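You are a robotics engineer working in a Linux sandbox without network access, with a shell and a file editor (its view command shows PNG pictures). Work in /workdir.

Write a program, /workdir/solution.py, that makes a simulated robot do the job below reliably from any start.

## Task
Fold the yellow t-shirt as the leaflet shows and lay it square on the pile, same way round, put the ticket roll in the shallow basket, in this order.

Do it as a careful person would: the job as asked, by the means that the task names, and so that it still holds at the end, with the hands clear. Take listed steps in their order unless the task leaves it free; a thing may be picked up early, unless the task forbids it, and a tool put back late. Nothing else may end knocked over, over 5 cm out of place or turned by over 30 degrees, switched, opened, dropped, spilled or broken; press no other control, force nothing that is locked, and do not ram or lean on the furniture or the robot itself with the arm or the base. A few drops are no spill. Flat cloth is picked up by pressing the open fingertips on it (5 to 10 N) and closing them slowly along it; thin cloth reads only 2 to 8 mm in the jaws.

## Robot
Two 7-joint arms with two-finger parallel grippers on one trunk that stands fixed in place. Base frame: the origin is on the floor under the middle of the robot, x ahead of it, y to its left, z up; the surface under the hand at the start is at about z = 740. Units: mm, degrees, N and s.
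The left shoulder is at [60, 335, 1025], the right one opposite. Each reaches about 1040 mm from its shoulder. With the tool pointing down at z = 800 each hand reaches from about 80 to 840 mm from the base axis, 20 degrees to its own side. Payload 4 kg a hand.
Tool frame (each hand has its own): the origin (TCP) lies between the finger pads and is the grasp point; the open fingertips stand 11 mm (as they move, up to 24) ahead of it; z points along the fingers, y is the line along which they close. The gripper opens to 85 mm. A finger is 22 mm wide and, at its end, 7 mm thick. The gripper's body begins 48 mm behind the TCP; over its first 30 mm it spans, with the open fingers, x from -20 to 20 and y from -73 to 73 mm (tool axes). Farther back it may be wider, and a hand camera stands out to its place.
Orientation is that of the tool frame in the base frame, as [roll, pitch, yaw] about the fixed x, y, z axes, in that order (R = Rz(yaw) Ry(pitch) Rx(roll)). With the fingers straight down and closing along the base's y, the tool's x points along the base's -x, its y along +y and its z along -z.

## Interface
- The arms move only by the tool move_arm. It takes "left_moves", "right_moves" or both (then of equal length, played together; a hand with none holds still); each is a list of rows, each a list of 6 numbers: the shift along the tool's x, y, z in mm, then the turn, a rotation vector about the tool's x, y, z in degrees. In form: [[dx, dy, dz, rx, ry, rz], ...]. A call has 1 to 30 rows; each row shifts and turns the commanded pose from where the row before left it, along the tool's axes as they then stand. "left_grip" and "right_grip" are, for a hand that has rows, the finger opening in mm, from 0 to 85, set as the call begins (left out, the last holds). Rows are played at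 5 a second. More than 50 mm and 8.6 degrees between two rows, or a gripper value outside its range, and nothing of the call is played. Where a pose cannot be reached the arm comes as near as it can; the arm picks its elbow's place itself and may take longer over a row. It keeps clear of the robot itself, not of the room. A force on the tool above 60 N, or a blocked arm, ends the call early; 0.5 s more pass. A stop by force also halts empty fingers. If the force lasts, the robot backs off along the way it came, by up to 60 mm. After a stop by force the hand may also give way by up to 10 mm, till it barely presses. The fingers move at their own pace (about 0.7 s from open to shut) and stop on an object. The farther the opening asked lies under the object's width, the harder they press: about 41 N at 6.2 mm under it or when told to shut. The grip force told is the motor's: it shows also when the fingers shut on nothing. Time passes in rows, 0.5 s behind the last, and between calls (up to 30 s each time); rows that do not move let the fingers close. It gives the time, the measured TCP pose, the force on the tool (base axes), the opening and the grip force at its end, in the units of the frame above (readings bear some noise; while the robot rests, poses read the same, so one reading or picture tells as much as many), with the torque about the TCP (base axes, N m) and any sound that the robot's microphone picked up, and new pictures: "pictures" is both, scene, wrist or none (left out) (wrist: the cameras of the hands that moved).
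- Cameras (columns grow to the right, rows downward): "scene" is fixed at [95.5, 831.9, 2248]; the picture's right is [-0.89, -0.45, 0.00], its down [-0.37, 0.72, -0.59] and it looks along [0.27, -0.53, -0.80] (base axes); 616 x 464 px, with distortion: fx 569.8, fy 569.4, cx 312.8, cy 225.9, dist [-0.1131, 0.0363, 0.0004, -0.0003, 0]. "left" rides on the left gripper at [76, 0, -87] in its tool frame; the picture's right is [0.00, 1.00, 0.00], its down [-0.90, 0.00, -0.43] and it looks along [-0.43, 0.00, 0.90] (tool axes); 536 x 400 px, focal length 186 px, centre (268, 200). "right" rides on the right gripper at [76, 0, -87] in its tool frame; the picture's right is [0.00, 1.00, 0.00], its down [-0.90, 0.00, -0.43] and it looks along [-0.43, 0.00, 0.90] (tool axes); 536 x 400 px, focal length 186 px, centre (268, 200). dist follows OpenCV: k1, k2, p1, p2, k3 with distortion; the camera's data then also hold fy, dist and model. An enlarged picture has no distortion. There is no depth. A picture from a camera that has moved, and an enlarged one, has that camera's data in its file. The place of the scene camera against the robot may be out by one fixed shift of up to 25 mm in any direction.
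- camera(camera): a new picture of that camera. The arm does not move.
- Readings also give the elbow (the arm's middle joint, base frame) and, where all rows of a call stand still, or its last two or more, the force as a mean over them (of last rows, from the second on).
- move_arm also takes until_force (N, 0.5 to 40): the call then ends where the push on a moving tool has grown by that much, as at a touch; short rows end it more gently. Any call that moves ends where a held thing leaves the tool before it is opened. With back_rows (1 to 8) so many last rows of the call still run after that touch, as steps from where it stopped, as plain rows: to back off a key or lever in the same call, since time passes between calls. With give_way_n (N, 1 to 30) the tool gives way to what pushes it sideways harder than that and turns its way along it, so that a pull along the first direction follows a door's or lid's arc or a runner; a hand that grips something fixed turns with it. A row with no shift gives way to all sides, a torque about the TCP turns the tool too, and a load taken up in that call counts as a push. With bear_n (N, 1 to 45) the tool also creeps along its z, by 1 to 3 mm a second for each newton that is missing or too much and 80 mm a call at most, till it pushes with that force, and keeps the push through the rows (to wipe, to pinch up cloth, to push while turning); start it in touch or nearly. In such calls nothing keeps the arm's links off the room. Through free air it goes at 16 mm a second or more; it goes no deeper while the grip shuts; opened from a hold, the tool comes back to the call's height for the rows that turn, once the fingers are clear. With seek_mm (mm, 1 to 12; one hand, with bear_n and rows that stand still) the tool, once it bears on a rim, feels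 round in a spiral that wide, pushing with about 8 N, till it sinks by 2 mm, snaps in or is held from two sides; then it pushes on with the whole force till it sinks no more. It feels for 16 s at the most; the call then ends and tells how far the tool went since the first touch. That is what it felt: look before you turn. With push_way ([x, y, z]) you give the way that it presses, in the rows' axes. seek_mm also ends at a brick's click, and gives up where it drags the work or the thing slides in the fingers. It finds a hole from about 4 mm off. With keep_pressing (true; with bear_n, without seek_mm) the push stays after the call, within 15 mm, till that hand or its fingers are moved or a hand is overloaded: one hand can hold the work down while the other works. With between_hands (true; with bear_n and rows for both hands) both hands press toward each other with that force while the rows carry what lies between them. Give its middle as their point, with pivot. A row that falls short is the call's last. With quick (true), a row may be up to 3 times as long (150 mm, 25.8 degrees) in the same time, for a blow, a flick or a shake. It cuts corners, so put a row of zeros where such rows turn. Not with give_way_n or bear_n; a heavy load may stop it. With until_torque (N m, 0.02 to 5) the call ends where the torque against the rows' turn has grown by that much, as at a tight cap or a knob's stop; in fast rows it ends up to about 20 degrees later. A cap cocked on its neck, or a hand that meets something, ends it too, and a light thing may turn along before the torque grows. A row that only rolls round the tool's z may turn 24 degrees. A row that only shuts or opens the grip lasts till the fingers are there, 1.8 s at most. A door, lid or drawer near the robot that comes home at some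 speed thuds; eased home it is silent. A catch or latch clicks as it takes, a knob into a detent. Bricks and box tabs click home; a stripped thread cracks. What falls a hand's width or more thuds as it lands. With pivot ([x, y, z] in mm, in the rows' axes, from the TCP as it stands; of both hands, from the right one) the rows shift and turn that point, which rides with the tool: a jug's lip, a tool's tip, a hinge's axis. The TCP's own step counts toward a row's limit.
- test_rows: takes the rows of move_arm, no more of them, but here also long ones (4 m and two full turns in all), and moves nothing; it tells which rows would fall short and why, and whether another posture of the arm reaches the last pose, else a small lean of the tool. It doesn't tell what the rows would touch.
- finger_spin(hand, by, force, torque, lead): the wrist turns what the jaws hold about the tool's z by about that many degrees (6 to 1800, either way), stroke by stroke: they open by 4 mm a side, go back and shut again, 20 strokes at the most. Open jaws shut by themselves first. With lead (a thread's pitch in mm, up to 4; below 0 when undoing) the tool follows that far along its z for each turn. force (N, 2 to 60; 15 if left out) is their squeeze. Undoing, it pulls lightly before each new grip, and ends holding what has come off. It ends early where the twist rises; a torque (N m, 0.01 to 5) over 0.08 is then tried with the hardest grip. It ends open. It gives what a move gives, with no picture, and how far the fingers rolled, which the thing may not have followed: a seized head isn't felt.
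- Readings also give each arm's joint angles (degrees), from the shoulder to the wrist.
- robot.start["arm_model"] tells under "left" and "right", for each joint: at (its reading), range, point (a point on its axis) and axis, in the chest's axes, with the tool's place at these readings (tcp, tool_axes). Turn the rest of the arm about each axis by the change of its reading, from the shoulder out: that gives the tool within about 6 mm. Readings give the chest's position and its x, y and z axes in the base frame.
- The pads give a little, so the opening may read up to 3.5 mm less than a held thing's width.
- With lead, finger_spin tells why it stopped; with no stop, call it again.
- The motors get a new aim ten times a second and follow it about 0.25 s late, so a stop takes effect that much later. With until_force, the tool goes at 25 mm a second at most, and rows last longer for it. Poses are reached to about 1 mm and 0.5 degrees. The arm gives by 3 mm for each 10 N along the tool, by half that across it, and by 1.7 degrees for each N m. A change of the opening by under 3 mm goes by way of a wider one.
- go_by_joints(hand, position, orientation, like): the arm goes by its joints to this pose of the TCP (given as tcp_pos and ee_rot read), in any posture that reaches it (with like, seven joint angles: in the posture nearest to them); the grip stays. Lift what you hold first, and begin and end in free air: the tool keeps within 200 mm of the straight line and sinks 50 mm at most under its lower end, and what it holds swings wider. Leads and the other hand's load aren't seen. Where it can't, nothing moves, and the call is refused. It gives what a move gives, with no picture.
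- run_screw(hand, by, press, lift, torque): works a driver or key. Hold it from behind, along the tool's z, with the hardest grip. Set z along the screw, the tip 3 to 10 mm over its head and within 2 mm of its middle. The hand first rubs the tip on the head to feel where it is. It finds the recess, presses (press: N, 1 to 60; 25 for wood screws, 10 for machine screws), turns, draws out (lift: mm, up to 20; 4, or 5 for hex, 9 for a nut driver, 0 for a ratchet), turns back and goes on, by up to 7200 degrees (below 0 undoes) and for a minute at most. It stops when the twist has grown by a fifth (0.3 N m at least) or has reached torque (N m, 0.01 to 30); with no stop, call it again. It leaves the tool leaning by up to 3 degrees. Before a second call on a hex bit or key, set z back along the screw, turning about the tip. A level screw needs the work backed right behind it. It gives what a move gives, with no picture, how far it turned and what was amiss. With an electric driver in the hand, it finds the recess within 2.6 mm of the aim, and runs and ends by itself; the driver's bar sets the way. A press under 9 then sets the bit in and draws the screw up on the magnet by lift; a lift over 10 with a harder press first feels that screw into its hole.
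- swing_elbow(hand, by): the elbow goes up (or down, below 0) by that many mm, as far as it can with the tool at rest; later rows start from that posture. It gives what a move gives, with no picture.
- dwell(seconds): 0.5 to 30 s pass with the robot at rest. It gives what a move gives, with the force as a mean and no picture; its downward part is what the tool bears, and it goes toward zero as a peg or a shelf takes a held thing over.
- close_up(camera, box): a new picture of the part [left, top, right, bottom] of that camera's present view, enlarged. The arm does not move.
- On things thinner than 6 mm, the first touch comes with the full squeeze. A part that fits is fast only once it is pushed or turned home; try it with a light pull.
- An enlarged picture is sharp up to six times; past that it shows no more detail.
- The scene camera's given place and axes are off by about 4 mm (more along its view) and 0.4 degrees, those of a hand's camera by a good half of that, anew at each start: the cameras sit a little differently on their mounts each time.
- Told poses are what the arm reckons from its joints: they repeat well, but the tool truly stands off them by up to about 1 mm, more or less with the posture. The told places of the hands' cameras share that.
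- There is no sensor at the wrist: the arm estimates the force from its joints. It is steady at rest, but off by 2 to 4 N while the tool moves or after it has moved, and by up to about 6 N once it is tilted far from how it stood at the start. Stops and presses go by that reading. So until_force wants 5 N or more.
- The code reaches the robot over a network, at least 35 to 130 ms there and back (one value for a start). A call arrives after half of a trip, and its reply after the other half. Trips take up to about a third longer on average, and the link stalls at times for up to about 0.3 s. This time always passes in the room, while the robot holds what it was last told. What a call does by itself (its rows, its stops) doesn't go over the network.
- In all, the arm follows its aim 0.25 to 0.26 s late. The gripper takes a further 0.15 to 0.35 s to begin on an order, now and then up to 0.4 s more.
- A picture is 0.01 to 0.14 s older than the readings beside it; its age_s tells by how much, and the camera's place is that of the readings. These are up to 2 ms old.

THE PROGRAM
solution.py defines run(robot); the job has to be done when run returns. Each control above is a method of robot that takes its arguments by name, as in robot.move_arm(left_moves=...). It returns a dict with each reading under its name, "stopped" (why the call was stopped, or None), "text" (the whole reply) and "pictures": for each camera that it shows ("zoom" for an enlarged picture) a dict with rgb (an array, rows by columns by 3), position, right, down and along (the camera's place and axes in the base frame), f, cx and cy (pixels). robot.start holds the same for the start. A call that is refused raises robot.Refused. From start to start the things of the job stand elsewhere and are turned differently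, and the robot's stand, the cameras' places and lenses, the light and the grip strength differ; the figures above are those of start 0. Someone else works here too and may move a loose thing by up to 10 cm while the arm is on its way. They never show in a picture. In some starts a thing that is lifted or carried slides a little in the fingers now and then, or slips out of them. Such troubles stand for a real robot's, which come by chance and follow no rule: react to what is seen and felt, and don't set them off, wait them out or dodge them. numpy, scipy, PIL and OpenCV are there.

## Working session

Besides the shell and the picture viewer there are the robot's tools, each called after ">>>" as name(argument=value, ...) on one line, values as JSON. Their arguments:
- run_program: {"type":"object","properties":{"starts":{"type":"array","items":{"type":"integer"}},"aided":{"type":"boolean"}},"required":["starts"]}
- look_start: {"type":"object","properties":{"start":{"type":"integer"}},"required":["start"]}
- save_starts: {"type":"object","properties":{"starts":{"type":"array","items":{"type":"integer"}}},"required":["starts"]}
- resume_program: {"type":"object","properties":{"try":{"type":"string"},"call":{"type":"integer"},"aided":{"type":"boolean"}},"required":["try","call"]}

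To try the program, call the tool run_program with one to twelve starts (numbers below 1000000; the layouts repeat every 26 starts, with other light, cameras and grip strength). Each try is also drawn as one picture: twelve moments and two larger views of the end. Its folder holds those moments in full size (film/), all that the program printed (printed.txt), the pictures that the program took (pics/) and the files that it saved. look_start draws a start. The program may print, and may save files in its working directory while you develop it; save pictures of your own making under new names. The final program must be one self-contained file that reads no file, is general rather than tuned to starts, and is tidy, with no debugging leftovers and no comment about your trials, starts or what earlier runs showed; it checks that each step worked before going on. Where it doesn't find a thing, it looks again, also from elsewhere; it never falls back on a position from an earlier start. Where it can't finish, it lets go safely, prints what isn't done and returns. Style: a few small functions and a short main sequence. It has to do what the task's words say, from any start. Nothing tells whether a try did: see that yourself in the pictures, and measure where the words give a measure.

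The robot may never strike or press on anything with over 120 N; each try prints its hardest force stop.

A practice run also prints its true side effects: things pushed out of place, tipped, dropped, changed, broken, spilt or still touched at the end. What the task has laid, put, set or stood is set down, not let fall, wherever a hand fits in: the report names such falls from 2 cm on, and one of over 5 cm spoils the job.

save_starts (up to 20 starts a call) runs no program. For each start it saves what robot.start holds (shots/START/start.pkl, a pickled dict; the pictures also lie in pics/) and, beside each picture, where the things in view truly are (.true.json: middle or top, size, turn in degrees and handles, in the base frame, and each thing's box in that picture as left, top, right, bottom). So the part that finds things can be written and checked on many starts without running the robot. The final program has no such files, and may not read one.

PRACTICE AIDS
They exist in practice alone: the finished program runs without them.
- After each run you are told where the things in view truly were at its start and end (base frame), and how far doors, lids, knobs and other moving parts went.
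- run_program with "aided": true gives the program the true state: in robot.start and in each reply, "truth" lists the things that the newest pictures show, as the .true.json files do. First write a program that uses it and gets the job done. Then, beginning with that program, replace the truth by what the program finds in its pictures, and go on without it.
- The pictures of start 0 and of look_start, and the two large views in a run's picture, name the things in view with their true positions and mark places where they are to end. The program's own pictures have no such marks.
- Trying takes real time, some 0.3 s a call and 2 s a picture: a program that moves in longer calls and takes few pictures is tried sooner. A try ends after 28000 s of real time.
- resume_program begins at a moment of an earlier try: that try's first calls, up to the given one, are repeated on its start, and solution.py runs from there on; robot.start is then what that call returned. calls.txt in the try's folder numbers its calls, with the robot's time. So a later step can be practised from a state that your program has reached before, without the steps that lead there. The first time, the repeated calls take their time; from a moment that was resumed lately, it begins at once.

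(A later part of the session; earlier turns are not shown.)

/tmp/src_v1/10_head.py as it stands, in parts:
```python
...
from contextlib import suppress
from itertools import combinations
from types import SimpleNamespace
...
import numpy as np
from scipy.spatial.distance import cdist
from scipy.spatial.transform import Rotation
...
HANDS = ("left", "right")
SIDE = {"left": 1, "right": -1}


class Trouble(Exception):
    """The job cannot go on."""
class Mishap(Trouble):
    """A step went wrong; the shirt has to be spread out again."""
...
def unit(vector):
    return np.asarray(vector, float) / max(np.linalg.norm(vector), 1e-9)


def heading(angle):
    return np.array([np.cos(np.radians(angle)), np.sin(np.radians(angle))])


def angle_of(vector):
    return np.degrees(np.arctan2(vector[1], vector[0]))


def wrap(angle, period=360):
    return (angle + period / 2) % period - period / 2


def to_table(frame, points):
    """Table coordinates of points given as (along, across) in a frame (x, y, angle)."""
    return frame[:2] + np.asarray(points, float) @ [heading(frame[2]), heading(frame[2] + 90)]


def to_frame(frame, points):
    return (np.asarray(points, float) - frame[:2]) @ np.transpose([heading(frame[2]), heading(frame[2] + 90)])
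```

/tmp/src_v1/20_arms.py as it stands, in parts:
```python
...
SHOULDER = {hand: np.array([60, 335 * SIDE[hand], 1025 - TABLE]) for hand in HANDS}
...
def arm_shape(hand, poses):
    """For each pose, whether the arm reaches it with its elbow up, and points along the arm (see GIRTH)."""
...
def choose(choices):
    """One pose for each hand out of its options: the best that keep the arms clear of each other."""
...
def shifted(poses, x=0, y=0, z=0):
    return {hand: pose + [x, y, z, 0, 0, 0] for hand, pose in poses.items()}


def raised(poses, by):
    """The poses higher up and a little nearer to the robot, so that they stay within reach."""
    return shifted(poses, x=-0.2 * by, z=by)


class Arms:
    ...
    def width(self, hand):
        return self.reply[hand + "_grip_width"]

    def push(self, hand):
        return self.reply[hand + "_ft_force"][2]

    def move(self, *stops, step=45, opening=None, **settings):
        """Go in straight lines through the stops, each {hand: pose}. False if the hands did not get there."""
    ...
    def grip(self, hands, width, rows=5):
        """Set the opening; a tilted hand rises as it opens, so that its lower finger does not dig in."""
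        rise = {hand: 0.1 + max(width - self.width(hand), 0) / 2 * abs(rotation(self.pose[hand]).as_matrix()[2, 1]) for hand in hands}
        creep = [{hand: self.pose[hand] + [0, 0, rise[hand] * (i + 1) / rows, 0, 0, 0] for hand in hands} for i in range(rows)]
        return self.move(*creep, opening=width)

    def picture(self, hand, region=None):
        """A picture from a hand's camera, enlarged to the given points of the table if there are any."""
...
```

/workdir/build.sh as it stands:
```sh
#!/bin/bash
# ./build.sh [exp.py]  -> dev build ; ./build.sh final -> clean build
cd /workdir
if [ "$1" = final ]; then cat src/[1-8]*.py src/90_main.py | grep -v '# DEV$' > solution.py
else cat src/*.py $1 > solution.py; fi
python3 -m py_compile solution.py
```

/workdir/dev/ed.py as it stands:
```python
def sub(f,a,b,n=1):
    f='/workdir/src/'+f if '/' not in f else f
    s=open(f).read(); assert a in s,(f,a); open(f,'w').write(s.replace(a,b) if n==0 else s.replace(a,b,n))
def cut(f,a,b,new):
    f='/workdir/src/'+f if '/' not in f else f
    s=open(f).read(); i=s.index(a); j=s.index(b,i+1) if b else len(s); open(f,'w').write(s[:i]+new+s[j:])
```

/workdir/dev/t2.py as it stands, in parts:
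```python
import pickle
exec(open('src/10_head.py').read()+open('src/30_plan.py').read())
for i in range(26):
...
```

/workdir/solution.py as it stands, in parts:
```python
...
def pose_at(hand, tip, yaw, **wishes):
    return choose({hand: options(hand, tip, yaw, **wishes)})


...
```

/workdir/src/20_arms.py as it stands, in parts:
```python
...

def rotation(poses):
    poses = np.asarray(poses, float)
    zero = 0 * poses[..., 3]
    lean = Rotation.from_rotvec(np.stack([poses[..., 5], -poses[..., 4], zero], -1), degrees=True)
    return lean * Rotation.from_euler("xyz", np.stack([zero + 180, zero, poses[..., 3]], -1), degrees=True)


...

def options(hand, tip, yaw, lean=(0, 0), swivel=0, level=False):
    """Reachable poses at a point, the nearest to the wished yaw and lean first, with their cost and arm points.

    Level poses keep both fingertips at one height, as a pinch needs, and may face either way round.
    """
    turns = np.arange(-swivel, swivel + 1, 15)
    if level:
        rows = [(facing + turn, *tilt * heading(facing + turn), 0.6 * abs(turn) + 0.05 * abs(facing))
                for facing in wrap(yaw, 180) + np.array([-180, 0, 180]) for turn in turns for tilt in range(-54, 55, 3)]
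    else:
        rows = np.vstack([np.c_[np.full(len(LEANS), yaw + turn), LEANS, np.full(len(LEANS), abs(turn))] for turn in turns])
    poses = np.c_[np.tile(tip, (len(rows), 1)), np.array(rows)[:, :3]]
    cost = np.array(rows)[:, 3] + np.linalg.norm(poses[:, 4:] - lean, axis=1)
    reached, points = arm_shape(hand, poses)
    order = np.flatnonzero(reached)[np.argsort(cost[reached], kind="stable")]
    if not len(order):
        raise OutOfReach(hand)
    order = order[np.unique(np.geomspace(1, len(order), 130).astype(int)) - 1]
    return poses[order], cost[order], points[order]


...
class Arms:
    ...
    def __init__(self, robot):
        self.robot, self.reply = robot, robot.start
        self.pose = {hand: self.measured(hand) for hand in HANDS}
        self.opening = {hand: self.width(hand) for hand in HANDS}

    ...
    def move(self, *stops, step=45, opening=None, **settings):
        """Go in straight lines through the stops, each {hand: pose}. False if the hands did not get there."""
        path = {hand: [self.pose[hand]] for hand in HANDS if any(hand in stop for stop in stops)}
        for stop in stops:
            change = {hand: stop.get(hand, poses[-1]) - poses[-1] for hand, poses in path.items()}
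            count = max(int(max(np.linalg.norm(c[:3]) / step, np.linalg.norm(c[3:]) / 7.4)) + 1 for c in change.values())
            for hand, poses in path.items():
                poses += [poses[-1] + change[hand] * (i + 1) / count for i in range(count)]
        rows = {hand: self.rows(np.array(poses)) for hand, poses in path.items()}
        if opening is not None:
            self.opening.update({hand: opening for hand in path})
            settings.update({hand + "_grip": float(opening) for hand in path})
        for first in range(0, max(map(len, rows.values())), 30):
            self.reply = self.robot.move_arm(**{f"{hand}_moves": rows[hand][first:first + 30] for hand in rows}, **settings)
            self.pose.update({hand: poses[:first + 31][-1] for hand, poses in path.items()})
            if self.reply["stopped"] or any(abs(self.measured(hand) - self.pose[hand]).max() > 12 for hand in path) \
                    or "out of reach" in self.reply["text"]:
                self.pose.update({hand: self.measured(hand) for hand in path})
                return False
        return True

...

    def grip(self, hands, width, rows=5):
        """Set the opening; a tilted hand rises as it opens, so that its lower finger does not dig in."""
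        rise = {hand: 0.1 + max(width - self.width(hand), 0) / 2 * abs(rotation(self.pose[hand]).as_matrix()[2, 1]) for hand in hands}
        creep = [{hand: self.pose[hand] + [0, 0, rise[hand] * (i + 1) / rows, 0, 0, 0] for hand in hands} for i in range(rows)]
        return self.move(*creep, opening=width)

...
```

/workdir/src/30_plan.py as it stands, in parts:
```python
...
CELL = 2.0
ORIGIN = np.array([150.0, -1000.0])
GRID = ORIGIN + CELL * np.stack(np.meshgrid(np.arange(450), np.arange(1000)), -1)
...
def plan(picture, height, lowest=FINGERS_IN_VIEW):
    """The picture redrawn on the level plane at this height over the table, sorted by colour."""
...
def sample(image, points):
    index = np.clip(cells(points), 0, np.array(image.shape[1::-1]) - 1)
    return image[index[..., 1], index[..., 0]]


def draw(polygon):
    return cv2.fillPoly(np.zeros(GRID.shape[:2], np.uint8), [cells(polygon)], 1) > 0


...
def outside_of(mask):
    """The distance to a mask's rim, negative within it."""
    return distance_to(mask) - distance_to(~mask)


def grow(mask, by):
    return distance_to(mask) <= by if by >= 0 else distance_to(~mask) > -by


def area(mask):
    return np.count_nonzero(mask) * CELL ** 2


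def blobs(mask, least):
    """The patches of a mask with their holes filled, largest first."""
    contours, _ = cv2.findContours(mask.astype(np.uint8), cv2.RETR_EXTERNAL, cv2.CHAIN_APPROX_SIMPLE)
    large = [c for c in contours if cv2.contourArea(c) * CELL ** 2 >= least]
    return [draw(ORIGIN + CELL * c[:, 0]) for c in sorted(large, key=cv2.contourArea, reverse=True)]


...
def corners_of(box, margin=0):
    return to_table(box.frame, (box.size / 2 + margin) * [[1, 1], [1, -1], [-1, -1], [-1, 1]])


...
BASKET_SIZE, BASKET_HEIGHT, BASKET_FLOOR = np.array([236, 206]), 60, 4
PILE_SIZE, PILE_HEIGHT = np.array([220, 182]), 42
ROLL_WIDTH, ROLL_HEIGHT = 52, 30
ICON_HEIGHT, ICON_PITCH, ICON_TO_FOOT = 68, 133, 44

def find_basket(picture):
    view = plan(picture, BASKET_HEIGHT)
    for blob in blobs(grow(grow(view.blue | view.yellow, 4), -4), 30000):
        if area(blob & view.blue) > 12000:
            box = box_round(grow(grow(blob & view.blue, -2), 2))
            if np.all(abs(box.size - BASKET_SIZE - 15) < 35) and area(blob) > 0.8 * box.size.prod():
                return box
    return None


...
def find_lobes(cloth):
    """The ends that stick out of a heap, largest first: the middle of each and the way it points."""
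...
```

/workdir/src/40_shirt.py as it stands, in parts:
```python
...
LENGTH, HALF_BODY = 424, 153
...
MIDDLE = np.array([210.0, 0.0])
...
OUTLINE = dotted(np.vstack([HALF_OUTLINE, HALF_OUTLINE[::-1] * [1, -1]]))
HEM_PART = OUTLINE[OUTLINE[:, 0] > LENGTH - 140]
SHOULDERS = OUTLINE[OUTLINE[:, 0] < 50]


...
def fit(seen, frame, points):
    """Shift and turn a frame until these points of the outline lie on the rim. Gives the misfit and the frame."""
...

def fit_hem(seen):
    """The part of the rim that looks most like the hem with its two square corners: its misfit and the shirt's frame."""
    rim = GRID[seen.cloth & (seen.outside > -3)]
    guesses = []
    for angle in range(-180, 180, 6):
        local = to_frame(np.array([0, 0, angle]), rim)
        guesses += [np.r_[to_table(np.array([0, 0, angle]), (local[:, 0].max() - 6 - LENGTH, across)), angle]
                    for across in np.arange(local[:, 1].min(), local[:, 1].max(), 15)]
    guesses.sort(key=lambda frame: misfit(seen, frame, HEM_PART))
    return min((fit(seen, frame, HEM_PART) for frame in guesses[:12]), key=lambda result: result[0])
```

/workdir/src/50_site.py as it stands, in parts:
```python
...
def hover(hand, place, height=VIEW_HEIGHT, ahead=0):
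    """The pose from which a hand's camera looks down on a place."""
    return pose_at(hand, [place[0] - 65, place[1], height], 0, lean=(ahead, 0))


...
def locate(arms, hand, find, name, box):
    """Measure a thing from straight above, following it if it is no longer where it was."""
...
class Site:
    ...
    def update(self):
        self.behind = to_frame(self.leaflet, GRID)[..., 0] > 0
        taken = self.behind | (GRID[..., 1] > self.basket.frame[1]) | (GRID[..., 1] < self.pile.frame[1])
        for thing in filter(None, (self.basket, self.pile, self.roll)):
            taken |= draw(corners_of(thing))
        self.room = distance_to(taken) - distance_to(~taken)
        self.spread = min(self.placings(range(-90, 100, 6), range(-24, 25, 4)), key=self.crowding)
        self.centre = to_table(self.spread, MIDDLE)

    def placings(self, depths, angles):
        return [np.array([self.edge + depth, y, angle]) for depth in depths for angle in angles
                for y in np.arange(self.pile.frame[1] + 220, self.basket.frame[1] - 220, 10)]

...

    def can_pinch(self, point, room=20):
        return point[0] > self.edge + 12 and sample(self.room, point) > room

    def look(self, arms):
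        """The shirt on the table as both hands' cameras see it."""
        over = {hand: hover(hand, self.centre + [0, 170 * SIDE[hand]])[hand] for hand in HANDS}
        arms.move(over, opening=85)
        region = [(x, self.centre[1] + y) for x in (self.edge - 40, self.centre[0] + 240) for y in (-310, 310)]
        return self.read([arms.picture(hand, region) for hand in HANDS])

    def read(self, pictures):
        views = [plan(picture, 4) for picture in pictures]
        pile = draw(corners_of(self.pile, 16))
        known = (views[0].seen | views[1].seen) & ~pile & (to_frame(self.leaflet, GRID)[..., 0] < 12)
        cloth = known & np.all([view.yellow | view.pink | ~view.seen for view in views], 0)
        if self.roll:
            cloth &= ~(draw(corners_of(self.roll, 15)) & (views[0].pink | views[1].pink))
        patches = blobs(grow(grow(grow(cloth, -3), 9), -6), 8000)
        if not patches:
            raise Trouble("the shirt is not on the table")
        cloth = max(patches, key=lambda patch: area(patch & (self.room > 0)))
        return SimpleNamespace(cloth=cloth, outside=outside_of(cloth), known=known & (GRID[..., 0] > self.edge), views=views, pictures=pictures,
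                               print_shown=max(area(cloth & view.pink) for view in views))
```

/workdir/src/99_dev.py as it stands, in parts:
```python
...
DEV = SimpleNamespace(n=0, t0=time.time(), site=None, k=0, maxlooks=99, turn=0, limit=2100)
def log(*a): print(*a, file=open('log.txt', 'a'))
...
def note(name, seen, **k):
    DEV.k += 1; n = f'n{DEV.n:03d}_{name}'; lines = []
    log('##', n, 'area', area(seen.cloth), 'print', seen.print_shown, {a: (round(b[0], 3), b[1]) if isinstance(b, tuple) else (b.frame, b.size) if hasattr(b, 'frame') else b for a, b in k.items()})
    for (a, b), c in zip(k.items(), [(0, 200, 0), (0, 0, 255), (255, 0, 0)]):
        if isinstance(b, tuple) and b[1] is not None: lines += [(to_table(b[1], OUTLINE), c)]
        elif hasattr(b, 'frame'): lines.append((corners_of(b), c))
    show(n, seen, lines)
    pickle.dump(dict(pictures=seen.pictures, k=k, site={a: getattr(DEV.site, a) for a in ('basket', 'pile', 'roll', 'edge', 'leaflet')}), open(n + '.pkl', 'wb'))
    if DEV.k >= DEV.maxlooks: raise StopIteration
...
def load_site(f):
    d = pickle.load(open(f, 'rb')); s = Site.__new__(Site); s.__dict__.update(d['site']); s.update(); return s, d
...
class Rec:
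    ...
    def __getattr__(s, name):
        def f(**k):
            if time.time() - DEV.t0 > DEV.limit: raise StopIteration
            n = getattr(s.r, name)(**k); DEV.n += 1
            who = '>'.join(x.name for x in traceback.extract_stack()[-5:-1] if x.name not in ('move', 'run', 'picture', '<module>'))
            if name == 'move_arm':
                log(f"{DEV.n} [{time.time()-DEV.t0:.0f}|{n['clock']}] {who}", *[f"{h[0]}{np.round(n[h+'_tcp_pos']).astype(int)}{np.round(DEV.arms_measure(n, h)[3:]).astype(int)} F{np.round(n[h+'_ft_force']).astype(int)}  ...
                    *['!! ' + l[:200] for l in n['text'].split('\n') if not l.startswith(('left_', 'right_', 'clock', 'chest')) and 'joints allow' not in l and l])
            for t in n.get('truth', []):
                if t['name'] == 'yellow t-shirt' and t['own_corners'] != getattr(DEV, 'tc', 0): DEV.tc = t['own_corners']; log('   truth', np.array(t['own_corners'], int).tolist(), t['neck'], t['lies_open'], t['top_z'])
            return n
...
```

```bash
cd /workdir && cat > dev/t6.py <<'E'
import sys,glob,os,time; sys.path[:0]=['/workdir','/workdir/dev']
import numpy as np, solution as S
os.makedirs('/tmp/o',exist_ok=True); os.chdir('/tmp/o')
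for s,n in [(1,94),(5,70),(5,81),(5,97),(6,102)]:
    site,d=S.load_site(f'/workdir/runs/010_start{s}/n{n:03d}_spread.pkl'); seen=site.read(d['pictures']); m,fr=S.fit_hem(seen)
    print(s,n,S.sample(seen.outside,S.to_table(fr,S.HEM_PART)).round().astype(int).tolist())
    for c in [seen.cloth]+[v.yellow&S.grow(seen.cloth,12) for v in seen.views]:
        l=S.to_frame(fr,S.GRID[c]); print('   ',[(v,int(l[abs(l[:,0]-v)<3,1].min()),int(l[abs(l[:,0]-v)<3,1].max())) for v in (240,290,340,380,410)],int(l[abs(l[:,1])<20,0].max()))
E
python3 dev/t6.py; ls runs/009_start53 runs/007_start53
```

```text
1 94 [6, 6, 2, 2, 2, -2, -4, -6, -6, -8, -6, -10, -4, -6, -4, -6, -4, -6, -4, -6, -4, -6, -4, -6, -6, -6, -6, -6, -6, -6, -6, -6, -4, -4, -2, -2, 2, -2, 4, -2, -2, -2, -2, -2, -2, -2, -2, -4, -2, -4, -4]
    [(240, -153, 137), (290, -155, 146), (340, -153, 152), (380, -153, 157), (410, -153, 160)] 429
    [(240, -155, 144), (290, -157, 150), (340, -158, 154), (380, -159, 157), (410, -161, 160)] 438
    [(240, -153, 137), (290, -155, 146), (340, -153, 152), (380, -153, 157), (410, -153, 162)] 429
5 70 [2, 2, 2, -2, -2, -4, -4, -6, -6, -4, -10, -10, 2, 2, -2, -2, -4, -2, -4, -2, -2, -2, 2, -2, -2, -4, -2, -2, -2, -2, -2, -2, 2, 2, -2, -2, -4, -2, 12, 12, 8, 8, 8, 6, 4, 4, 2, 3, -2, -2, -2]
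    [(240, -155, 146), (290, -153, 149), (340, -149, 153), (380, -145, 157), (410, -141, 165)] 425
    [(240, -159, 146), (290, -157, 149), (340, -155, 153), (380, -152, 157), (410, -149, 165)] 425
    [(240, -155, 146), (290, -153, 154), (340, -149, 160), (380, -145, 165), (410, -141, 167)] 427
5 81 [12, 10, 10, 10, 7, 6, 6, 4, 4, 2, 2, -2, 4, 4, 2, -2, -2, -4, -4, -3, -4, -3, -2, -2, 3, 8, 2, -2, -2, -2, 2, 2, 2, 2, 2, 2, -2, -2, 7, 6, 4, 4, 4, 2, 2, 2, -2, -2, -4, -3, -2]
    [(240, -154, 136), (290, -153, 141), (340, -151, 146), (380, -149, 149), (410, -147, 153)] 424
    [(240, -156, 136), (290, -157, 141), (340, -155, 146), (380, -153, 149), (410, -151, 153)] 427
    [(240, -154, 130), (290, -153, 133), (340, -151, 136), (380, -149, 139), (410, -147, 141)] 425
5 97 [-2, -2, -2, -2, 2, 2, 2, 2, 2, 2, 2, 2, 10, 8, 7, 6, 6, 6, 4, 4, 2, 2, 2, -2, -2, -2, -2, -2, -2, -2, -2, -2, -2, -2, 2, 2, 4, 4, 6, -6, -10, -10, -10, -10, -10, -8, -8, -2, 10, 19, 13]
    [(240, -140, 151), (290, -136, 153), (340, -158, 151), (380, -160, 151), (410, -162, 151)] 423
    [(240, -146, 153), (290, -148, 153), (340, -158, 151), (380, -160, 151), (410, -170, 151)] 423
    [(240, -140, 151), (290, -148, 153), (340, -158, 153), (380, -162, 155), (410, -162, 155)] 425
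6 102 [8, 8, 8, 4, 4, 2, -2, -2, -4, -7, -8, -6, 6, 6, 7, 4, 4, 4, 4, 2, 2, 2, 4, 3, -2, 2, 2, 2, -2, -2, 2, 4, 2, 4, 6, 4, 2, 6, 16, 13, 13, 9, 6, 4, 4, 2, -2, -2, 2, -2, -2]
    [(240, -156, 138), (290, -153, 143), (340, -151, 150), (380, -146, 157), (410, -140, 162)] 423
    [(240, -158, 137), (290, -157, 143), (340, -155, 150), (380, -150, 155), (410, -144, 162)] 424
    [(240, -156, 139), (290, -153, 145), (340, -151, 153), (380, -144, 161), (410, -138, 169)] 423
runs/007_start53:
a0.png
a1.png
a2.png
a3.png
a4.png
a5.png
calls.txt
film
film.png
pics
printed.txt
solution.py

runs/009_start53:
a0.png
a1.png
a2.png
a3.png
a4.png
a5.png
a6.png
a7.png
calls.txt
film
film.png
log.txt
pics
printed.txt
solution.py
```

```bash
cd /workdir && python3 - <<'E'
import sys; sys.path.insert(0,'dev')
from ed import *
cut('40_shirt.py','def fit_hem',None,'''def rim_of(cloth):
    """Points 4 mm apart round the cloth, anticlockwise."""
    contour = cv2.findContours(cloth.astype(np.uint8), cv2.RETR_EXTERNAL, cv2.CHAIN_APPROX_NONE)[0][0]
    corners = ORIGIN + CELL * cv2.approxPolyDP(contour, 0.9, True)[::-1, 0]
    run = np.r_[0, np.cumsum(np.linalg.norm(np.roll(corners, -1, 0) - corners, axis=1))]
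    return np.transpose([np.interp(np.arange(0, run[-1], 4), run[:-1], axis, period=run[-1]) for axis in corners.T])


def straightness(points):
    """The direction of a run of points and how far they stray from a straight line."""
    direction = angle_of(points[-4:].mean(0) - points[:4].mean(0))
    return direction, to_frame(np.r_[0, 0, direction], points)[:, 1].std()


def find_hem(cloth):
    """The part of the rim most like the hem: two square corners between straight edges, and how much is amiss."""
    rim = rim_of(cloth)
    turn = wrap(angle_of((np.roll(rim, -8, 0) - rim).T) - angle_of((rim - np.roll(rim, 8, 0)).T))
    hems = [SimpleNamespace(amiss=np.inf)]
    for first, last in permutations(np.flatnonzero((turn > 45) & (turn == maximum_filter1d(turn, 9, mode="wrap"))), 2):
        count, path = (last - first) % len(rim), np.roll(rim, -first, 0)
        if 60 < count < 90 and len(rim) > count + 80:
            (down, along, up), strays = np.transpose([straightness(run) for run in (path[-38:-3], path[3:count - 2], path[count + 3:count + 38])])
            skews = wrap(along - down - 90), wrap(up - along - 90)
            amiss = strays.sum() + abs(np.linalg.norm(path[count] - path[0]) - 298) / 6 + (abs(sum(skews)) + max(np.abs(skews))) / 5
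            facing = wrap(along - 90 + (skews[1] - skews[0]) / 4)
            frame = np.r_[(path[0] + path[count]) / 2 - LENGTH * heading(facing), facing]
            hems.append(SimpleNamespace(amiss=amiss, frame=frame, corners={1: path[count], -1: path[0]}))
    DEV.hems = sorted(round(float(hem.amiss), 1) for hem in hems)  # DEV
    return min(hems, key=lambda hem: hem.amiss)


''')
sub('40_shirt.py','HEM_PART = OUTLINE[OUTLINE[:, 0] > LENGTH - 140]\n','')
sub('10_head.py','import combinations','import combinations, permutations')
sub('10_head.py','from scipy.spatial.distance','from scipy.ndimage import maximum_filter1d\nfrom scipy.spatial.distance')
E
./build.sh; cat > dev/t5.py <<'E'
import sys,glob,os,time; sys.path[:0]=['/workdir','/workdir/dev']
import numpy as np, solution as S
os.makedirs('/tmp/o',exist_ok=True); os.chdir('/tmp/o')
for f in sorted(glob.glob(f'/workdir/runs/{sys.argv[1]}*/n*spread.pkl')):
    site,d=S.load_site(f); seen=site.read(d['pictures']); h=S.find_hem(seen.cloth)
    print(f[14:-11],S.DEV.hems[:3],getattr(h,'frame',''))
E
python3 dev/t5.py 010; python3 dev/mont.py 009_start53 'a[4-7].png' 4 400
```

```text
010_start0/n029 [36.1, 44.3, 50.2] [ 711.6 -477.   119.8]
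010_start1/n031 [inf] 
010_start1/n042 [34.6, 47.4, 48.4] [106.6  69.9 -21.4]
010_start1/n054 [38.6, 54.0, 62.0] [ 630.9 -202.8  130. ]
010_start1/n072 [inf] 
010_start1/n083 [34.3, 39.8, 54.7] [ 278.7 -231.6   78.5]
010_start1/n094 [7.7, 37.2, 44.2] [215.4  64.1  -3.5]
010_start1/n105 [15.3, 21.5, 37.5] [ 540.   347.4 -105.1]
010_start5/n032 [inf] 
010_start5/n045 [23.3, 46.4, inf] [ 291.3 -502.1   63.9]
010_start5/n057 [20.2, 30.5, inf] [ 270.1 -491.8   61. ]
010_start5/n070 [5.9, 22.6, 27.3] [ 264.8 -201.5   -1.4]
010_start5/n081 [5.7, 12.0, 63.8] [606.   15.5 -91.5]
010_start5/n084 [5.6, 11.5, 63.7] [605.4  16.4 -91.7]
010_start5/n097 [18.3, 46.8, 56.9] [ 282.9 -249.7   -3.6]
010_start6/n032 [32.5, 33.4, 38.6] [160.    5.7 -12.6]
010_start6/n043 [39.8, 55.5, 61.0] [553.7 248.3 -97.5]
010_start6/n054 [46.6, 58.6, 66.9] [558.6 268.  -97.5]
010_start6/n066 [16.1, 20.9, 27.3] [338.7 -41.3  14.2]
010_start6/n078 [22.1, 53.5, 55.0] [ 375.4 -214.3   69.6]
010_start6/n090 [32.8, 35.8, 36.4] [451.6 268.9 -75.8]
010_start6/n102 [7.3, 40.9, 44.6] [340.2 -19.9  11.3]
/workdir/runs/009_start53 4
```

View /workdir/pics/m.png

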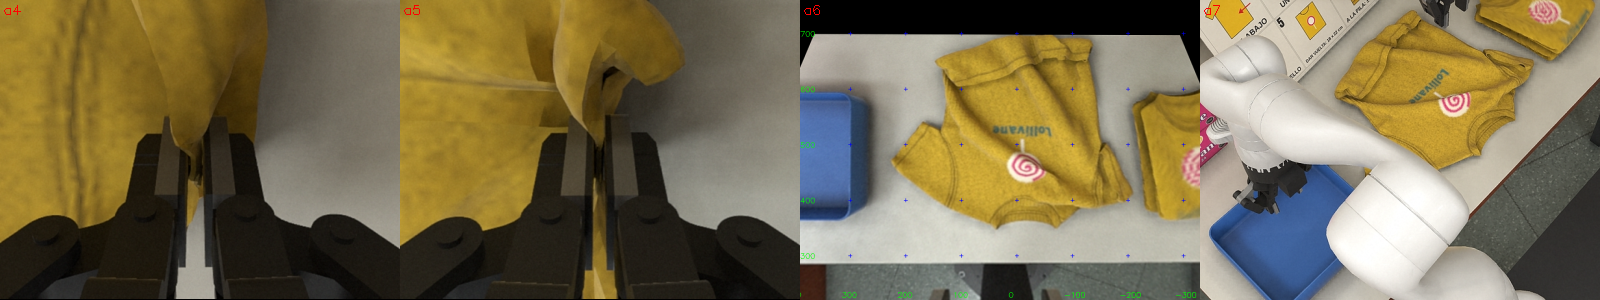

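```bash
cd /workdir && python3 - <<'E'
import sys; sys.path[:0]=['dev','.']
import numpy as np, solution as S
for h in (440,380,300,220,140,60,10):
    row=[]
    for y in (0,100,150,200,250,300,335,400):
        for x in range(100,420,10):
            try: p=S.pose_at('right',[x,-y,h],0,swivel=30,lean=(0,8))['right']; row.append(f'{y}:{x}{p[3:].astype(int).tolist()}'.replace(' ','')); break
            except S.Trouble: pass
    print(h,*row)
import pickle; print(pickle.load(open('shots/0/start.pkl','rb'))['arm_model']['right']['range'])
E
grep -h "^3[0-9] \|^2[0-9] " runs/009_start53/calls.txt | cut -c1-150 | tail -12; sed -n '/def run/,$p' runs/009_start53/solution.py | head -24 | cut -c1-260
```

```text
440 0:100[0,-3,9] 100:100[0,-3,9] 150:100[0,-3,0] 200:200[0,-3,3] 250:230[0,-3,6] 300:250[0,0,12] 335:250[0,0,6] 400:240[0,0,3]
380 0:100[0,-3,9] 100:100[0,-3,9] 150:100[0,-3,3] 200:100[0,-6,-3] 250:130[0,-12,-3] 300:160[0,-12,3] 335:170[0,-9,9] 400:150[0,-3,12]
300 0:100[0,-3,9] 100:100[0,-3,9] 150:100[0,-3,9] 200:100[0,-6,3] 250:100[0,-9,-3] 300:100[0,-15,15] 335:100[0,-3,21] 400:100[0,-3,12]
220 0:100[0,-3,9] 100:100[0,-3,9] 150:100[0,-3,9] 200:100[0,-3,6] 250:100[0,-9,6] 300:100[0,-9,15] 335:100[0,-3,15] 400:100[0,-3,9]
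140 0:100[0,-3,9] 100:100[0,-3,9] 150:100[0,-3,0] 200:100[0,-9,-6] 250:100[0,-18,-12] 300:100[0,-33,-6] 335:100[0,-33,15] 400:100[0,-6,24]
60 0:100[0,-3,9] 100:100[0,-3,0] 150:100[0,-3,-9] 200:100[0,-6,-18] 250:100[0,-18,-24] 300:100[0,-42,3] 335:100[0,-33,30] 400:100[0,-9,33]
10 0:100[0,-3,9] 100:100[0,-3,-3] 150:100[0,-3,-12] 200:100[0,-6,-21] 250:100[0,-24,-21] 300:100[0,-42,12] 335:100[0,-30,33] 400:100[0,-12,33]
[[-175.0, 175.0], [-126.0, 126.0], [-175.0, 175.0], [2.0, 145.0], [-175.0, 175.0], [-117.0, 117.0], [-175.0, 175.0]]
28 77.6 s close_up
29 80.2 s move_arm
30 85.8 s move_arm
31 85.9 s close_up
32 86.0 s close_up
33 92.6 s move_arm
34 93.6 s move_arm
35 96.0 s move_arm
36 99.5 s move_arm
37 99.6 s close_up
38 99.8 s close_up
39 103.8 s move_arm
def run(robot):
    b=Bot(robot); box=[190,170,410,380]; fb=[188,170,348,290]
    b.go(left=[L([415,155,850],0),L([415,155,772],0),L([415,155,762],0)],right=[R([447,-108,850],0),R([447,-108,772],0),R([447,-108,762],0)],left_grip=40,right_grip=40)
    b.grip(0,0); save('a0',b.pic('left',fb)); save('a1',b.pic('right',fb))
    P=[(450,900),(560,1120),(400,1160),(270,1160),(270,1080),(460,870),(650,790),(660,772)]
    b.go(left=[L([x,165,z],0,10*(z>800)) for x,z in P],right=[R([x-15,-95,z],0,10*(z>800)) for x,z in P],step=45)
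    b.grip(40,40)
    b.go(left=[L([665,165,860],0),L([450,400,1000],0)],right=[R([650,-95,860],0),R([440,35,1120],0)])
    top(b.pic('right',[88,0,448,270]),'a2');save('a3',b.pic('scene',box))
    C=np.array(b.T['own_corners']); H=C[0]+[-8,10,0]; S=C[3]; H[2]=S[2]=762; U=np.array([0,0,1.])
    b.go(left=[L([330,100,950],0),L(S+90*U,0),L(S+10*U,0),L(S,0)],right=[R(H+200*U,0),R(H+90*U,0),R(H+10*U,0),R(H,0)])
    b.grip(0,0); save('a4',b.pic('left',fb)); save('a5',b.pic('right',fb))
    P=[(-50,950),(200,1200),(220,1200),(200,1150),(-60,840),(-115,772)]
    b.go(left=[L([400,y-72,z],0,15*(z>800)) for y,z in P],right=[R([645,y,z],0,15*(z>800)) for y,z in P],step=45)
    b.grip(40,40)
    b.go(left=[L([400,-187,860],0),L([450,400,1000],0)],right=[R([645,-115,860],0),R([645,-115,960],0),R([440,35,1120],0)])
    top(b.pic('right',[88,0,448,270]),'a6');save('a7',b.pic('scene',box))
```

```bash
cd /workdir && cat > src/60_spread.py <<'E'
PINCH_WIDTH, PINCH_HEIGHT, PINCH_FORCE, THINNEST = 36, -2.0, 9.0, 1.0
LAYER, GIVE_PER_NEWTON = 2.0, 0.3
UPRIGHT, APART = dict.fromkeys(HANDS, (0, 0)), {hand: (0, -8 * SIDE[hand]) for hand in HANDS}


def press(arms, poses, width, lowest):
    """Set the open fingertips down at the poses and adjust their height until they press lightly."""
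    if not arms.move(raised(poses, 110), shifted(poses, z=66), shifted(poses, z=22), opening=width):
        raise Mishap("the hands were stopped on their way to the cloth")
    free = {hand: arms.push(hand) for hand in poses}
    arms.move(shifted(poses, z=6), poses)
    for _ in range(5):
        rise = {hand: max(GIVE_PER_NEWTON * (arms.push(hand) - free[hand] - PINCH_FORCE), lowest - arms.pose[hand][2]) for hand in poses}
        if all(-1.2 < change < 2 for change in rise.values()):
            break
        arms.move({hand: arms.pose[hand] + [0, 0, rise[hand], 0, 0, 0] for hand in poses})


def pinch(arms, spots, width=PINCH_WIDTH, layers=2, floor=0, leans=UPRIGHT):
    """Pinch lying cloth at {hand: (point, direction in which the fingers close)}."""
    height = floor + PINCH_HEIGHT + LAYER * (layers - 2)
    poses = choose({hand: options(hand, [*point, height], closing + 90, leans[hand], 30, level=True, relief=arms.relief)
                    for hand, (point, closing) in spots.items()})
    for pose in poses.values():
        pose[2] += 9 * np.sin(np.radians(np.hypot(*pose[4:])))
    press(arms, poses, width, floor + PINCH_HEIGHT - 2)
    arms.grip(spots, 0)
    if not all(holds(arms, hand) for hand in spots):
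        raise Mishap("the fingers did not get hold of the cloth")


def holds(arms, hand):
    return arms.opening[hand] == 0 and arms.width(hand) > THINNEST


def release(arms, hands, away=(0, 0), width=PINCH_WIDTH):
    arms.grip(hands, width)
    poses = shifted({hand: arms.pose[hand] for hand in hands}, *away, 15)
    arms.move(poses, shifted(poses, z=40), raised(poses, 80))


def carrying(arms, stop, turn=0, leans=APART):
    """Poses for a stop {hand: (x, y, z)}, moved as a whole if a hand does not reach it."""
    for _ in range(25):
        try:
            return choose({hand: options(hand, tip, np.clip(arms.pose[hand][3] + turn, -150, 150), leans[hand], 30)
                           for hand, tip in stop.items()})
        except OutOfReach as error:
            out = (stop[error.hand] - SHOULDER[error.hand]) * [1, 1, 0]
            stop = {hand: tip + 12 * unit(out) * np.sign(500 - np.linalg.norm(out)) for hand, tip in stop.items()}
    raise Mishap("the cloth cannot be carried there")


def carry(arms, *poses, step=45):
    if not (arms.move(*poses, step=step) and all(holds(arms, hand) for hand in poses[0])):
        raise Mishap("the cloth slipped or the hands were stopped")


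def line_of(arms):
    """The line between the hands: its middle, its length and the direction square to it, away from the robot."""
    left, right = arms.pose["left"][:2], arms.pose["right"][:2]
    return (left + right) / 2, np.linalg.norm(left - right), wrap(angle_of(left - right) - 90)


def abreast(middle, height, span, facing):
    return {hand: np.r_[middle + SIDE[hand] * span / 2 * heading(facing + 90), height] for hand in HANDS}


def sweep(arms, frame, path, **how):
    """Carry cloth along a frame with the hands abreast, through a path of (along, height, span)."""
    turn = frame[2] - line_of(arms)[2]
    carry(arms, *[carrying(arms, abreast(to_table(frame, (along, 0)), height, span, frame[2]), turn, **how)
                  for along, height, span in path])


def stand_aside(arms, site, hand):
    arms.move(hover(hand, (site.centre[0], site.centre[1] + 480 * SIDE[hand])), opening=85)


def lower(arms, site):
    """Set down whatever cloth the hands still hold, in the free middle of the table."""
    for hand in HANDS:
        if holds(arms, hand) and (arms.pose[hand][2] > 70 or arms.pose[hand][0] < site.edge + 15):
            release(arms, [OTHER[hand]])
            stand_aside(arms, site, OTHER[hand])
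            with suppress(Mishap):
                trail(arms, site, hand)
    if low := [hand for hand in HANDS if arms.pose[hand][2] <= 70]:
        release(arms, low)


# ---------------------------------------------------------------- spreading the shirt out

HEM_AMISS = 19


def trail(arms, site, hand):
    """Lift the shirt by one hand and lay it out in a line from left to right."""
    shape = [(0, y) for y in range(-210, 211, 30)] + [(x, y) for x in (-50, 50) for y in (-130, 0, 130)]

    def crowding(frame):
        points = to_table(frame, shape)
        room = np.minimum(sample(site.room, points), points[:, 0] - site.edge)
        return np.sum(np.maximum(50 - room, 0) ** 2) + frame[2] ** 2 + 3 * np.linalg.norm(frame[:2] - site.centre)
    line = min(site.placings(range(120, 300, 15), range(-45, 46, 5)), key=crowding)
    end = next(end for end in range(200, -1, -5) if sample(site.room, to_table(line, (0, -end))) > 60 or end == 0)
    turn = wrap(line[2] + 90 - arms.pose[hand][3], 180)
    lift = [carrying(arms, {hand: np.r_[arms.pose[hand][:2], max(height, arms.pose[hand][2])]}) for height in (250, 520)]
    path = [(end + 200, 480), (end + 200, 420), (130, 125), (14, 24), (0, 15)]
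    carry(arms, *lift, *[carrying(arms, {hand: np.r_[to_table(line, (0, back - end)), height]}, turn) for back, height in path])
    release(arms, [hand], away=-10 * heading(line[2] + 90), width=45)


def take_from_basket(arms, site):
    """Lift the shirt by an end that sticks out of the heap, until the basket is empty."""
    stand_aside(arms, site, "right")
    for attempt in range(6):
        site.basket = locate(arms, "left", find_basket, "basket", site.basket)
        site.update()
        heaps = blobs(plan(site.basket.picture, 20).yellow & draw(corners_of(site.basket)), 5000)
        arms.relief = site.relief(without=[site.basket] if heaps else [])
        if not heaps:
            return
        lobes = find_lobes(heaps[0])
        point, outward = lobes[attempt // 2 % len(lobes)]
        point = to_table(site.basket.frame, np.clip(to_frame(site.basket.frame, point), 38 - BASKET_SIZE / 2, BASKET_SIZE / 2 - 38))
        try:
            pinch(arms, {"left": (point, outward + 90)}, width=45, layers=4, floor=BASKET_FLOOR)
            trail(arms, site, "left")
        except Mishap as mishap:
            log("!! MISHAP", mishap)  # DEV
            lower(arms, site)
    raise Trouble("the shirt could not be lifted out of the basket")


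def free_cloth(site, seen):
    points = GRID[seen.cloth & (site.room > 28) & (GRID[..., 0] > site.edge + 8)]
    if len(points) < 200:
        raise Trouble("no part of the shirt lies free on the table")
    return points


def end_of(points, way):
    """Where to pinch the end of the cloth that sticks out farthest this way, and how to close."""
    end = points[np.argmax(points @ heading(way))]
    inward = unit(points[np.linalg.norm(points - end, axis=1) < 30].mean(0) - end)
    return end + 16 * inward, angle_of(inward) + 90


def lay_lowest_far(arms, site):
    """Stretch the cloth between the hands and lay it down so that what hung lowest lies flat on the far side."""
    middle, span, facing = line_of(arms)
    carry(arms, carrying(arms, abreast(middle, 130, span - 8, facing)))
    sweep(arms, site.spread, [(300, 400, span - 8), (375, 420, span - 8)])
    wide = abreast(to_table(site.spread, (375, 0)), 420, 520, site.spread[2])
    arms.move(carrying(arms, wide), step=5, until_force=5)
    span = line_of(arms)[1] - 30
    sweep(arms, site.spread, [(375, 325, span), (130, 85, span), (115, 80, min(span, 270)), (115, 12, min(span, 270))])


def bare_the_hem(arms, site, seen):
    """Take the shirt by its two far ends, then each hand in turn by the end that hung lowest, until the hem shows."""
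    points = free_cloth(site, seen)
    longest = max(range(0, 180, 5), key=lambda way: np.ptp(points @ heading(way)))
    pinch(arms, {"left": end_of(points, longest), "right": end_of(points, longest + 180)})
    for hand in ("left", "right", "left", None):
        lay_lowest_far(arms, site)
        release(arms, [hand] if hand else HANDS)
        seen = site.look(arms)
        note("bare", seen, hem=seen.hem)  # DEV
        if seen.hem.amiss < HEM_AMISS:
            release(arms, [OTHER[hand]] if hand else [])
            return seen
        if hand:
            pinch(arms, {hand: end_of(free_cloth(site, seen), site.spread[2] + 15 * SIDE[hand])})
    raise Mishap("the hem did not show")


def lay_by_hem(arms, site, hem, face_up):
    """Lay the shirt face down, hem away; if the arms would cross for that, give it a quarter turn toward it."""
    spots = [(corner - 15 * heading(hem.frame[2]) - 21 * side * heading(hem.frame[2] + 90), hem.frame[2] + 90)
             for side, corner in hem.corners.items()][::-1 if face_up else 1]
    facing = wrap(angle_of(spots[0][0] - spots[1][0]) - 90)
    crossed = abs(facing) > 112
    pinch(arms, dict(zip(HANDS, spots[::-1] if crossed else spots)))
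    middle, span, facing = line_of(arms)
    span = min(span, 256)
    carry(arms, carrying(arms, abreast(0.8 * middle + 0.2 * site.centre, 130, span, facing)))
    if crossed:
        frame = np.r_[site.edge + 190, site.centre[1], 85 * np.sign(facing + 1e-6)]
        sweep(arms, frame, [(-150, 440, span), (-150, 300, span), (110, 30, span), (130, 6, span)])
    else:
        frame, edge = site.spread, (site.edge - site.spread[0]) / heading(site.spread[2])[0]
        sweep(arms, frame, [(250, 430, span), (edge - 45, 415, span), (edge - 50, 315 - max(edge, 0), span),
                            (edge + 170, 100, span), (LENGTH - 35, 22, span), (LENGTH - 20, 6, span)])
    release(arms, HANDS, away=8 * heading(frame[2]))


def spread_out(arms, site):
    """Regrasp and lay the shirt until it lies flat and face down, collar toward the robot. Gives what is seen then."""
    for _ in range(5):
        seen = site.look(arms)
        note("spread", seen, hem=seen.hem)  # DEV
        if seen.hem.amiss > HEM_AMISS:
            lay_by_hem(arms, site, bare_the_hem(arms, site, seen).hem, face_up=False)
            continue
        face_up = seen.print_shown > 1000
        if not face_up and abs(wrap(seen.hem.frame[2] - site.spread[2])) < 25 and lies_open(seen):
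            return seen
        lay_by_hem(arms, site, seen.hem, face_up)
    raise Mishap("the shirt does not lie flat")


E
python3 - <<'E'
import sys; sys.path.insert(0,'dev')
from ed import *
sub('10_head.py','SIDE = {"left": 1, "right": -1}\n','SIDE = {"left": 1, "right": -1}\nOTHER = {"left": "right", "right": "left"}\n')
sub('20_arms.py','''

def rotation''','''
HAND_SHAPE = np.array([(x * thick, y * wide, -back) for x in (-1, 1) for y in (-1, 0, 1) for back, thick, wide in
                       [(0, 11, 25), (20, 11, 30), (40, 14, 38), (55, 20, 54), (90, 20, 70), (105, 38, 45)]]
                      + [(x, y, -100) for x in (60, 96) for y in (-25, 25)])


def rotation''')
sub('20_arms.py','def options(hand, tip, yaw, lean=(0, 0), swivel=0, level=False):','''def too_low(poses, relief):
    """By how much the hand would have to rise from each pose to clear the things on the table."""
    points = poses[:, None, :3] + HAND_SHAPE @ rotation(poses).inv().as_matrix()
    return np.maximum(sample(relief, points[..., :2]) - points[..., 2], 0).max(1)


def options(hand, tip, yaw, lean=(0, 0), swivel=0, level=False, relief=None):''')
sub('20_arms.py','''    reached, points = arm_shape(hand, poses)
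    order''','''    if relief is not None:
        cost += 8 * too_low(poses, relief)
    reached, points = arm_shape(hand, poses)
    order''')
sub('20_arms.py','''        self.opening = {''','''        self.relief = np.zeros(GRID.shape[:2])
        self.opening = {''')
sub('20_arms.py','''        rows = {hand: self.rows(np.array(poses)) for hand, poses in path.items()}
''','''        path = {hand: np.array(poses) for hand, poses in path.items()}
        for poses in path.values():
            DEV.lifted = max(DEV.lifted, too_low(poses[1:], self.relief).max())  # DEV
            poses[1:, 2] += too_low(poses[1:], self.relief)
        rows = {hand: self.rows(poses) for hand, poses in path.items()}
''')
sub('20_arms.py','each {hand: pose}. False if','each {hand: pose}, rising over things in the way. False if')
sub('20_arms.py','def grip(self, hands, width, rows=5):','def grip(self, hands, width, rows=2):')
sub('20_arms.py','range(0, max(map(len, rows.values())), 30)','range(0, max(map(len, rows.values()), default=0), 30)')
sub('40_shirt.py','SHOULDERS = OUTLINE[OUTLINE[:, 0] < 50]\n','BODY = OUTLINE[(OUTLINE[:, 0] < 45) | (OUTLINE[:, 0] > 200)]\n')
open('src/40_shirt.py','a').write('''def lies_open(seen):
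    """Whether cloth covers nearly all of the shirt's outline, sleeves and shoulders included."""
    outline = draw(to_table(fit(seen, seen.hem.frame, BODY)[1], OUTLINE)) & seen.known
    log("## open", area(outline & (seen.outside > 8)), area(seen.cloth & ~grow(outline, 8) & seen.known))  # DEV
    return area(outline & (seen.outside > 8)) < 7000


''')
cut('50_site.py','        self.behind =','    def placings','''        taken = to_frame(self.leaflet, GRID)[..., 0] > 0
        taken |= (self.relief() > 0) | (GRID[..., 1] > self.basket.frame[1]) | (GRID[..., 1] < self.pile.frame[1])
        self.room = outside_of(taken)
        self.spread = min(self.placings(range(-90, 100, 6), range(-24, 25, 4)), key=self.crowding)
        self.centre = to_table(self.spread, MIDDLE)

    def relief(self, without=()):
        """A plan of the heights that the hands must stay above."""
        depth, across = np.moveaxis(to_frame(self.leaflet, GRID), -1, 0)
        heights = np.where((depth > 0) & (abs(across) < LEAFLET_WIDTH / 2), np.minimum(LEAFLET_SLOPE * depth, LEAFLET_HEIGHT), -50)
        for thing, height in (self.roll, ROLL_HEIGHT), (self.pile, PILE_HEIGHT), (self.basket, BASKET_HEIGHT):
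            if thing and not any(thing is other for other in without):
                heights[draw(corners_of(thing, 3))] = height + 8
        return heights

''')
sub('30_plan.py','ICON_HEIGHT, ICON_PITCH','LEAFLET_WIDTH, LEAFLET_HEIGHT, LEAFLET_SLOPE = 430, 275, 1.38\nICON_HEIGHT, ICON_PITCH')
sub('30_plan.py','''area(blob) > 0.8 * box.size.prod():
                return box''','''area(blob) > 0.8 * box.size.prod():
                return SimpleNamespace(frame=box.frame, size=BASKET_SIZE + 4)''')
cut('50_site.py','    def can_pinch','    def read','''    def look(self, arms):
        """The shirt on the table as the cameras of the free hands see it."""
        hands = [hand for hand in HANDS if not holds(arms, hand)]
        arms.move({hand: hover(hand, self.centre + [0, 170 * SIDE[hand]])[hand] for hand in hands}, opening=85)
        region = [(x, self.centre[1] + y) for x in (self.edge - 40, self.centre[0] + 240) for y in (-310, 310)]
        return self.read([arms.picture(hand, region) for hand in hands])

''')
sub('50_site.py','(views[0].seen | views[1].seen)','(views[0].seen | views[-1].seen)')
sub('50_site.py','(views[0].pink | views[1].pink)','(views[0].pink | views[-1].pink)')
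sub('50_site.py','cloth=cloth, outside','cloth=cloth, hem=find_hem(cloth), outside')
sub('99_dev.py','turn=0,','turn=0, lifted=0,')
sub('99_dev.py',"n['stopped'] or '',","n['stopped'] or '', f'GUARD {DEV.lifted:.0f}' * bool(DEV.lifted),")
sub('99_dev.py',"            for t in n.get","            DEV.lifted = 0\n            for t in n.get")
sub('99_dev.py',"; lines = []\n","; lines = []\n    if 'hem' in k: k['hem'] = (k['hem'].amiss, getattr(k['hem'], 'frame', None))\n")
E
grep -n "def locate" -A32 src/50_site.py | sed -n 14,34p; python3 - <<'E'
import json,glob,sys; sys.path[:0]=['/workdir']
import numpy as np,pickle
for f in ['runs/010_start0/n029_spread.pkl','runs/010_start5/n081_spread.pkl']:
    d=pickle.load(open('/workdir/'+f,'rb')); p=d['pictures'][0]; print({k:v for k,v in p.items() if k!='rgb'},p['rgb'].shape,d['site']['basket'].size)
E
```

```text
33-
34-class Site:
35-    """The table as seen: what stands on it, and the free place where the shirt is spread out."""
36-
37-    def __init__(self, arms):
38-        near = {hand: np.array([470, 335 * SIDE[hand]]) for hand in HANDS}
39-        arms.move({**hover("left", near["left"], ahead=6), **hover("right", near["right"], ahead=6)})
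40-        self.basket = search(arms, "left", find_basket, "basket", near["left"])
41-        self.pile = locate(arms, "right", find_pile, "pile", search(arms, "right", find_pile, "pile", near["right"]))
42-        middle = (self.basket.frame[:2] + self.pile.frame[:2]) / 2
43-        hand = "left" if middle[1] > 0 else "right"
44-        self.edge = search(arms, hand, lambda picture: find_edge(picture, middle[1]), "table's edge", middle - [50, 0])
45-        self.leaflet = search(arms, hand, find_leaflet, "leaflet", middle + [90, 0])
46-        self.roll = find_roll(arms.picture(hand))
47-        self.update()
48-
49-    def update(self):
50-        taken = to_frame(self.leaflet, GRID)[..., 0] > 0
51-        taken |= (self.relief() > 0) | (GRID[..., 1] > self.basket.frame[1]) | (GRID[..., 1] < self.pile.frame[1])
52-        self.room = outside_of(taken)
{'position': array([ 418.7,   -4.9, 1202.2]), 'right': array([-0.0016, -1.    , -0.0021]), 'down': array([-9.024e-01,  6.000e-04,  4.309e-01]), 'along': array([-0.4309,  0.0025, -0.9024]), 'f': 284.3, 'cx': 125.6, 'cy': 306.3, 'age_s': 0.105} (400, 536, 3) [236.80337524 207.08390808]
{'position': array([ 553.5,  -67.7, 1203.4]), 'right': array([ 0.0097, -0.9988,  0.0473]), 'down': array([-0.9022,  0.0116,  0.4312]), 'along': array([-0.4312, -0.0469, -0.901 ]), 'f': 289.2, 'cx': 146.5, 'cy': 311.6, 'age_s': 0.099} (400, 536, 3) [236.63905334 206.45529175]
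```

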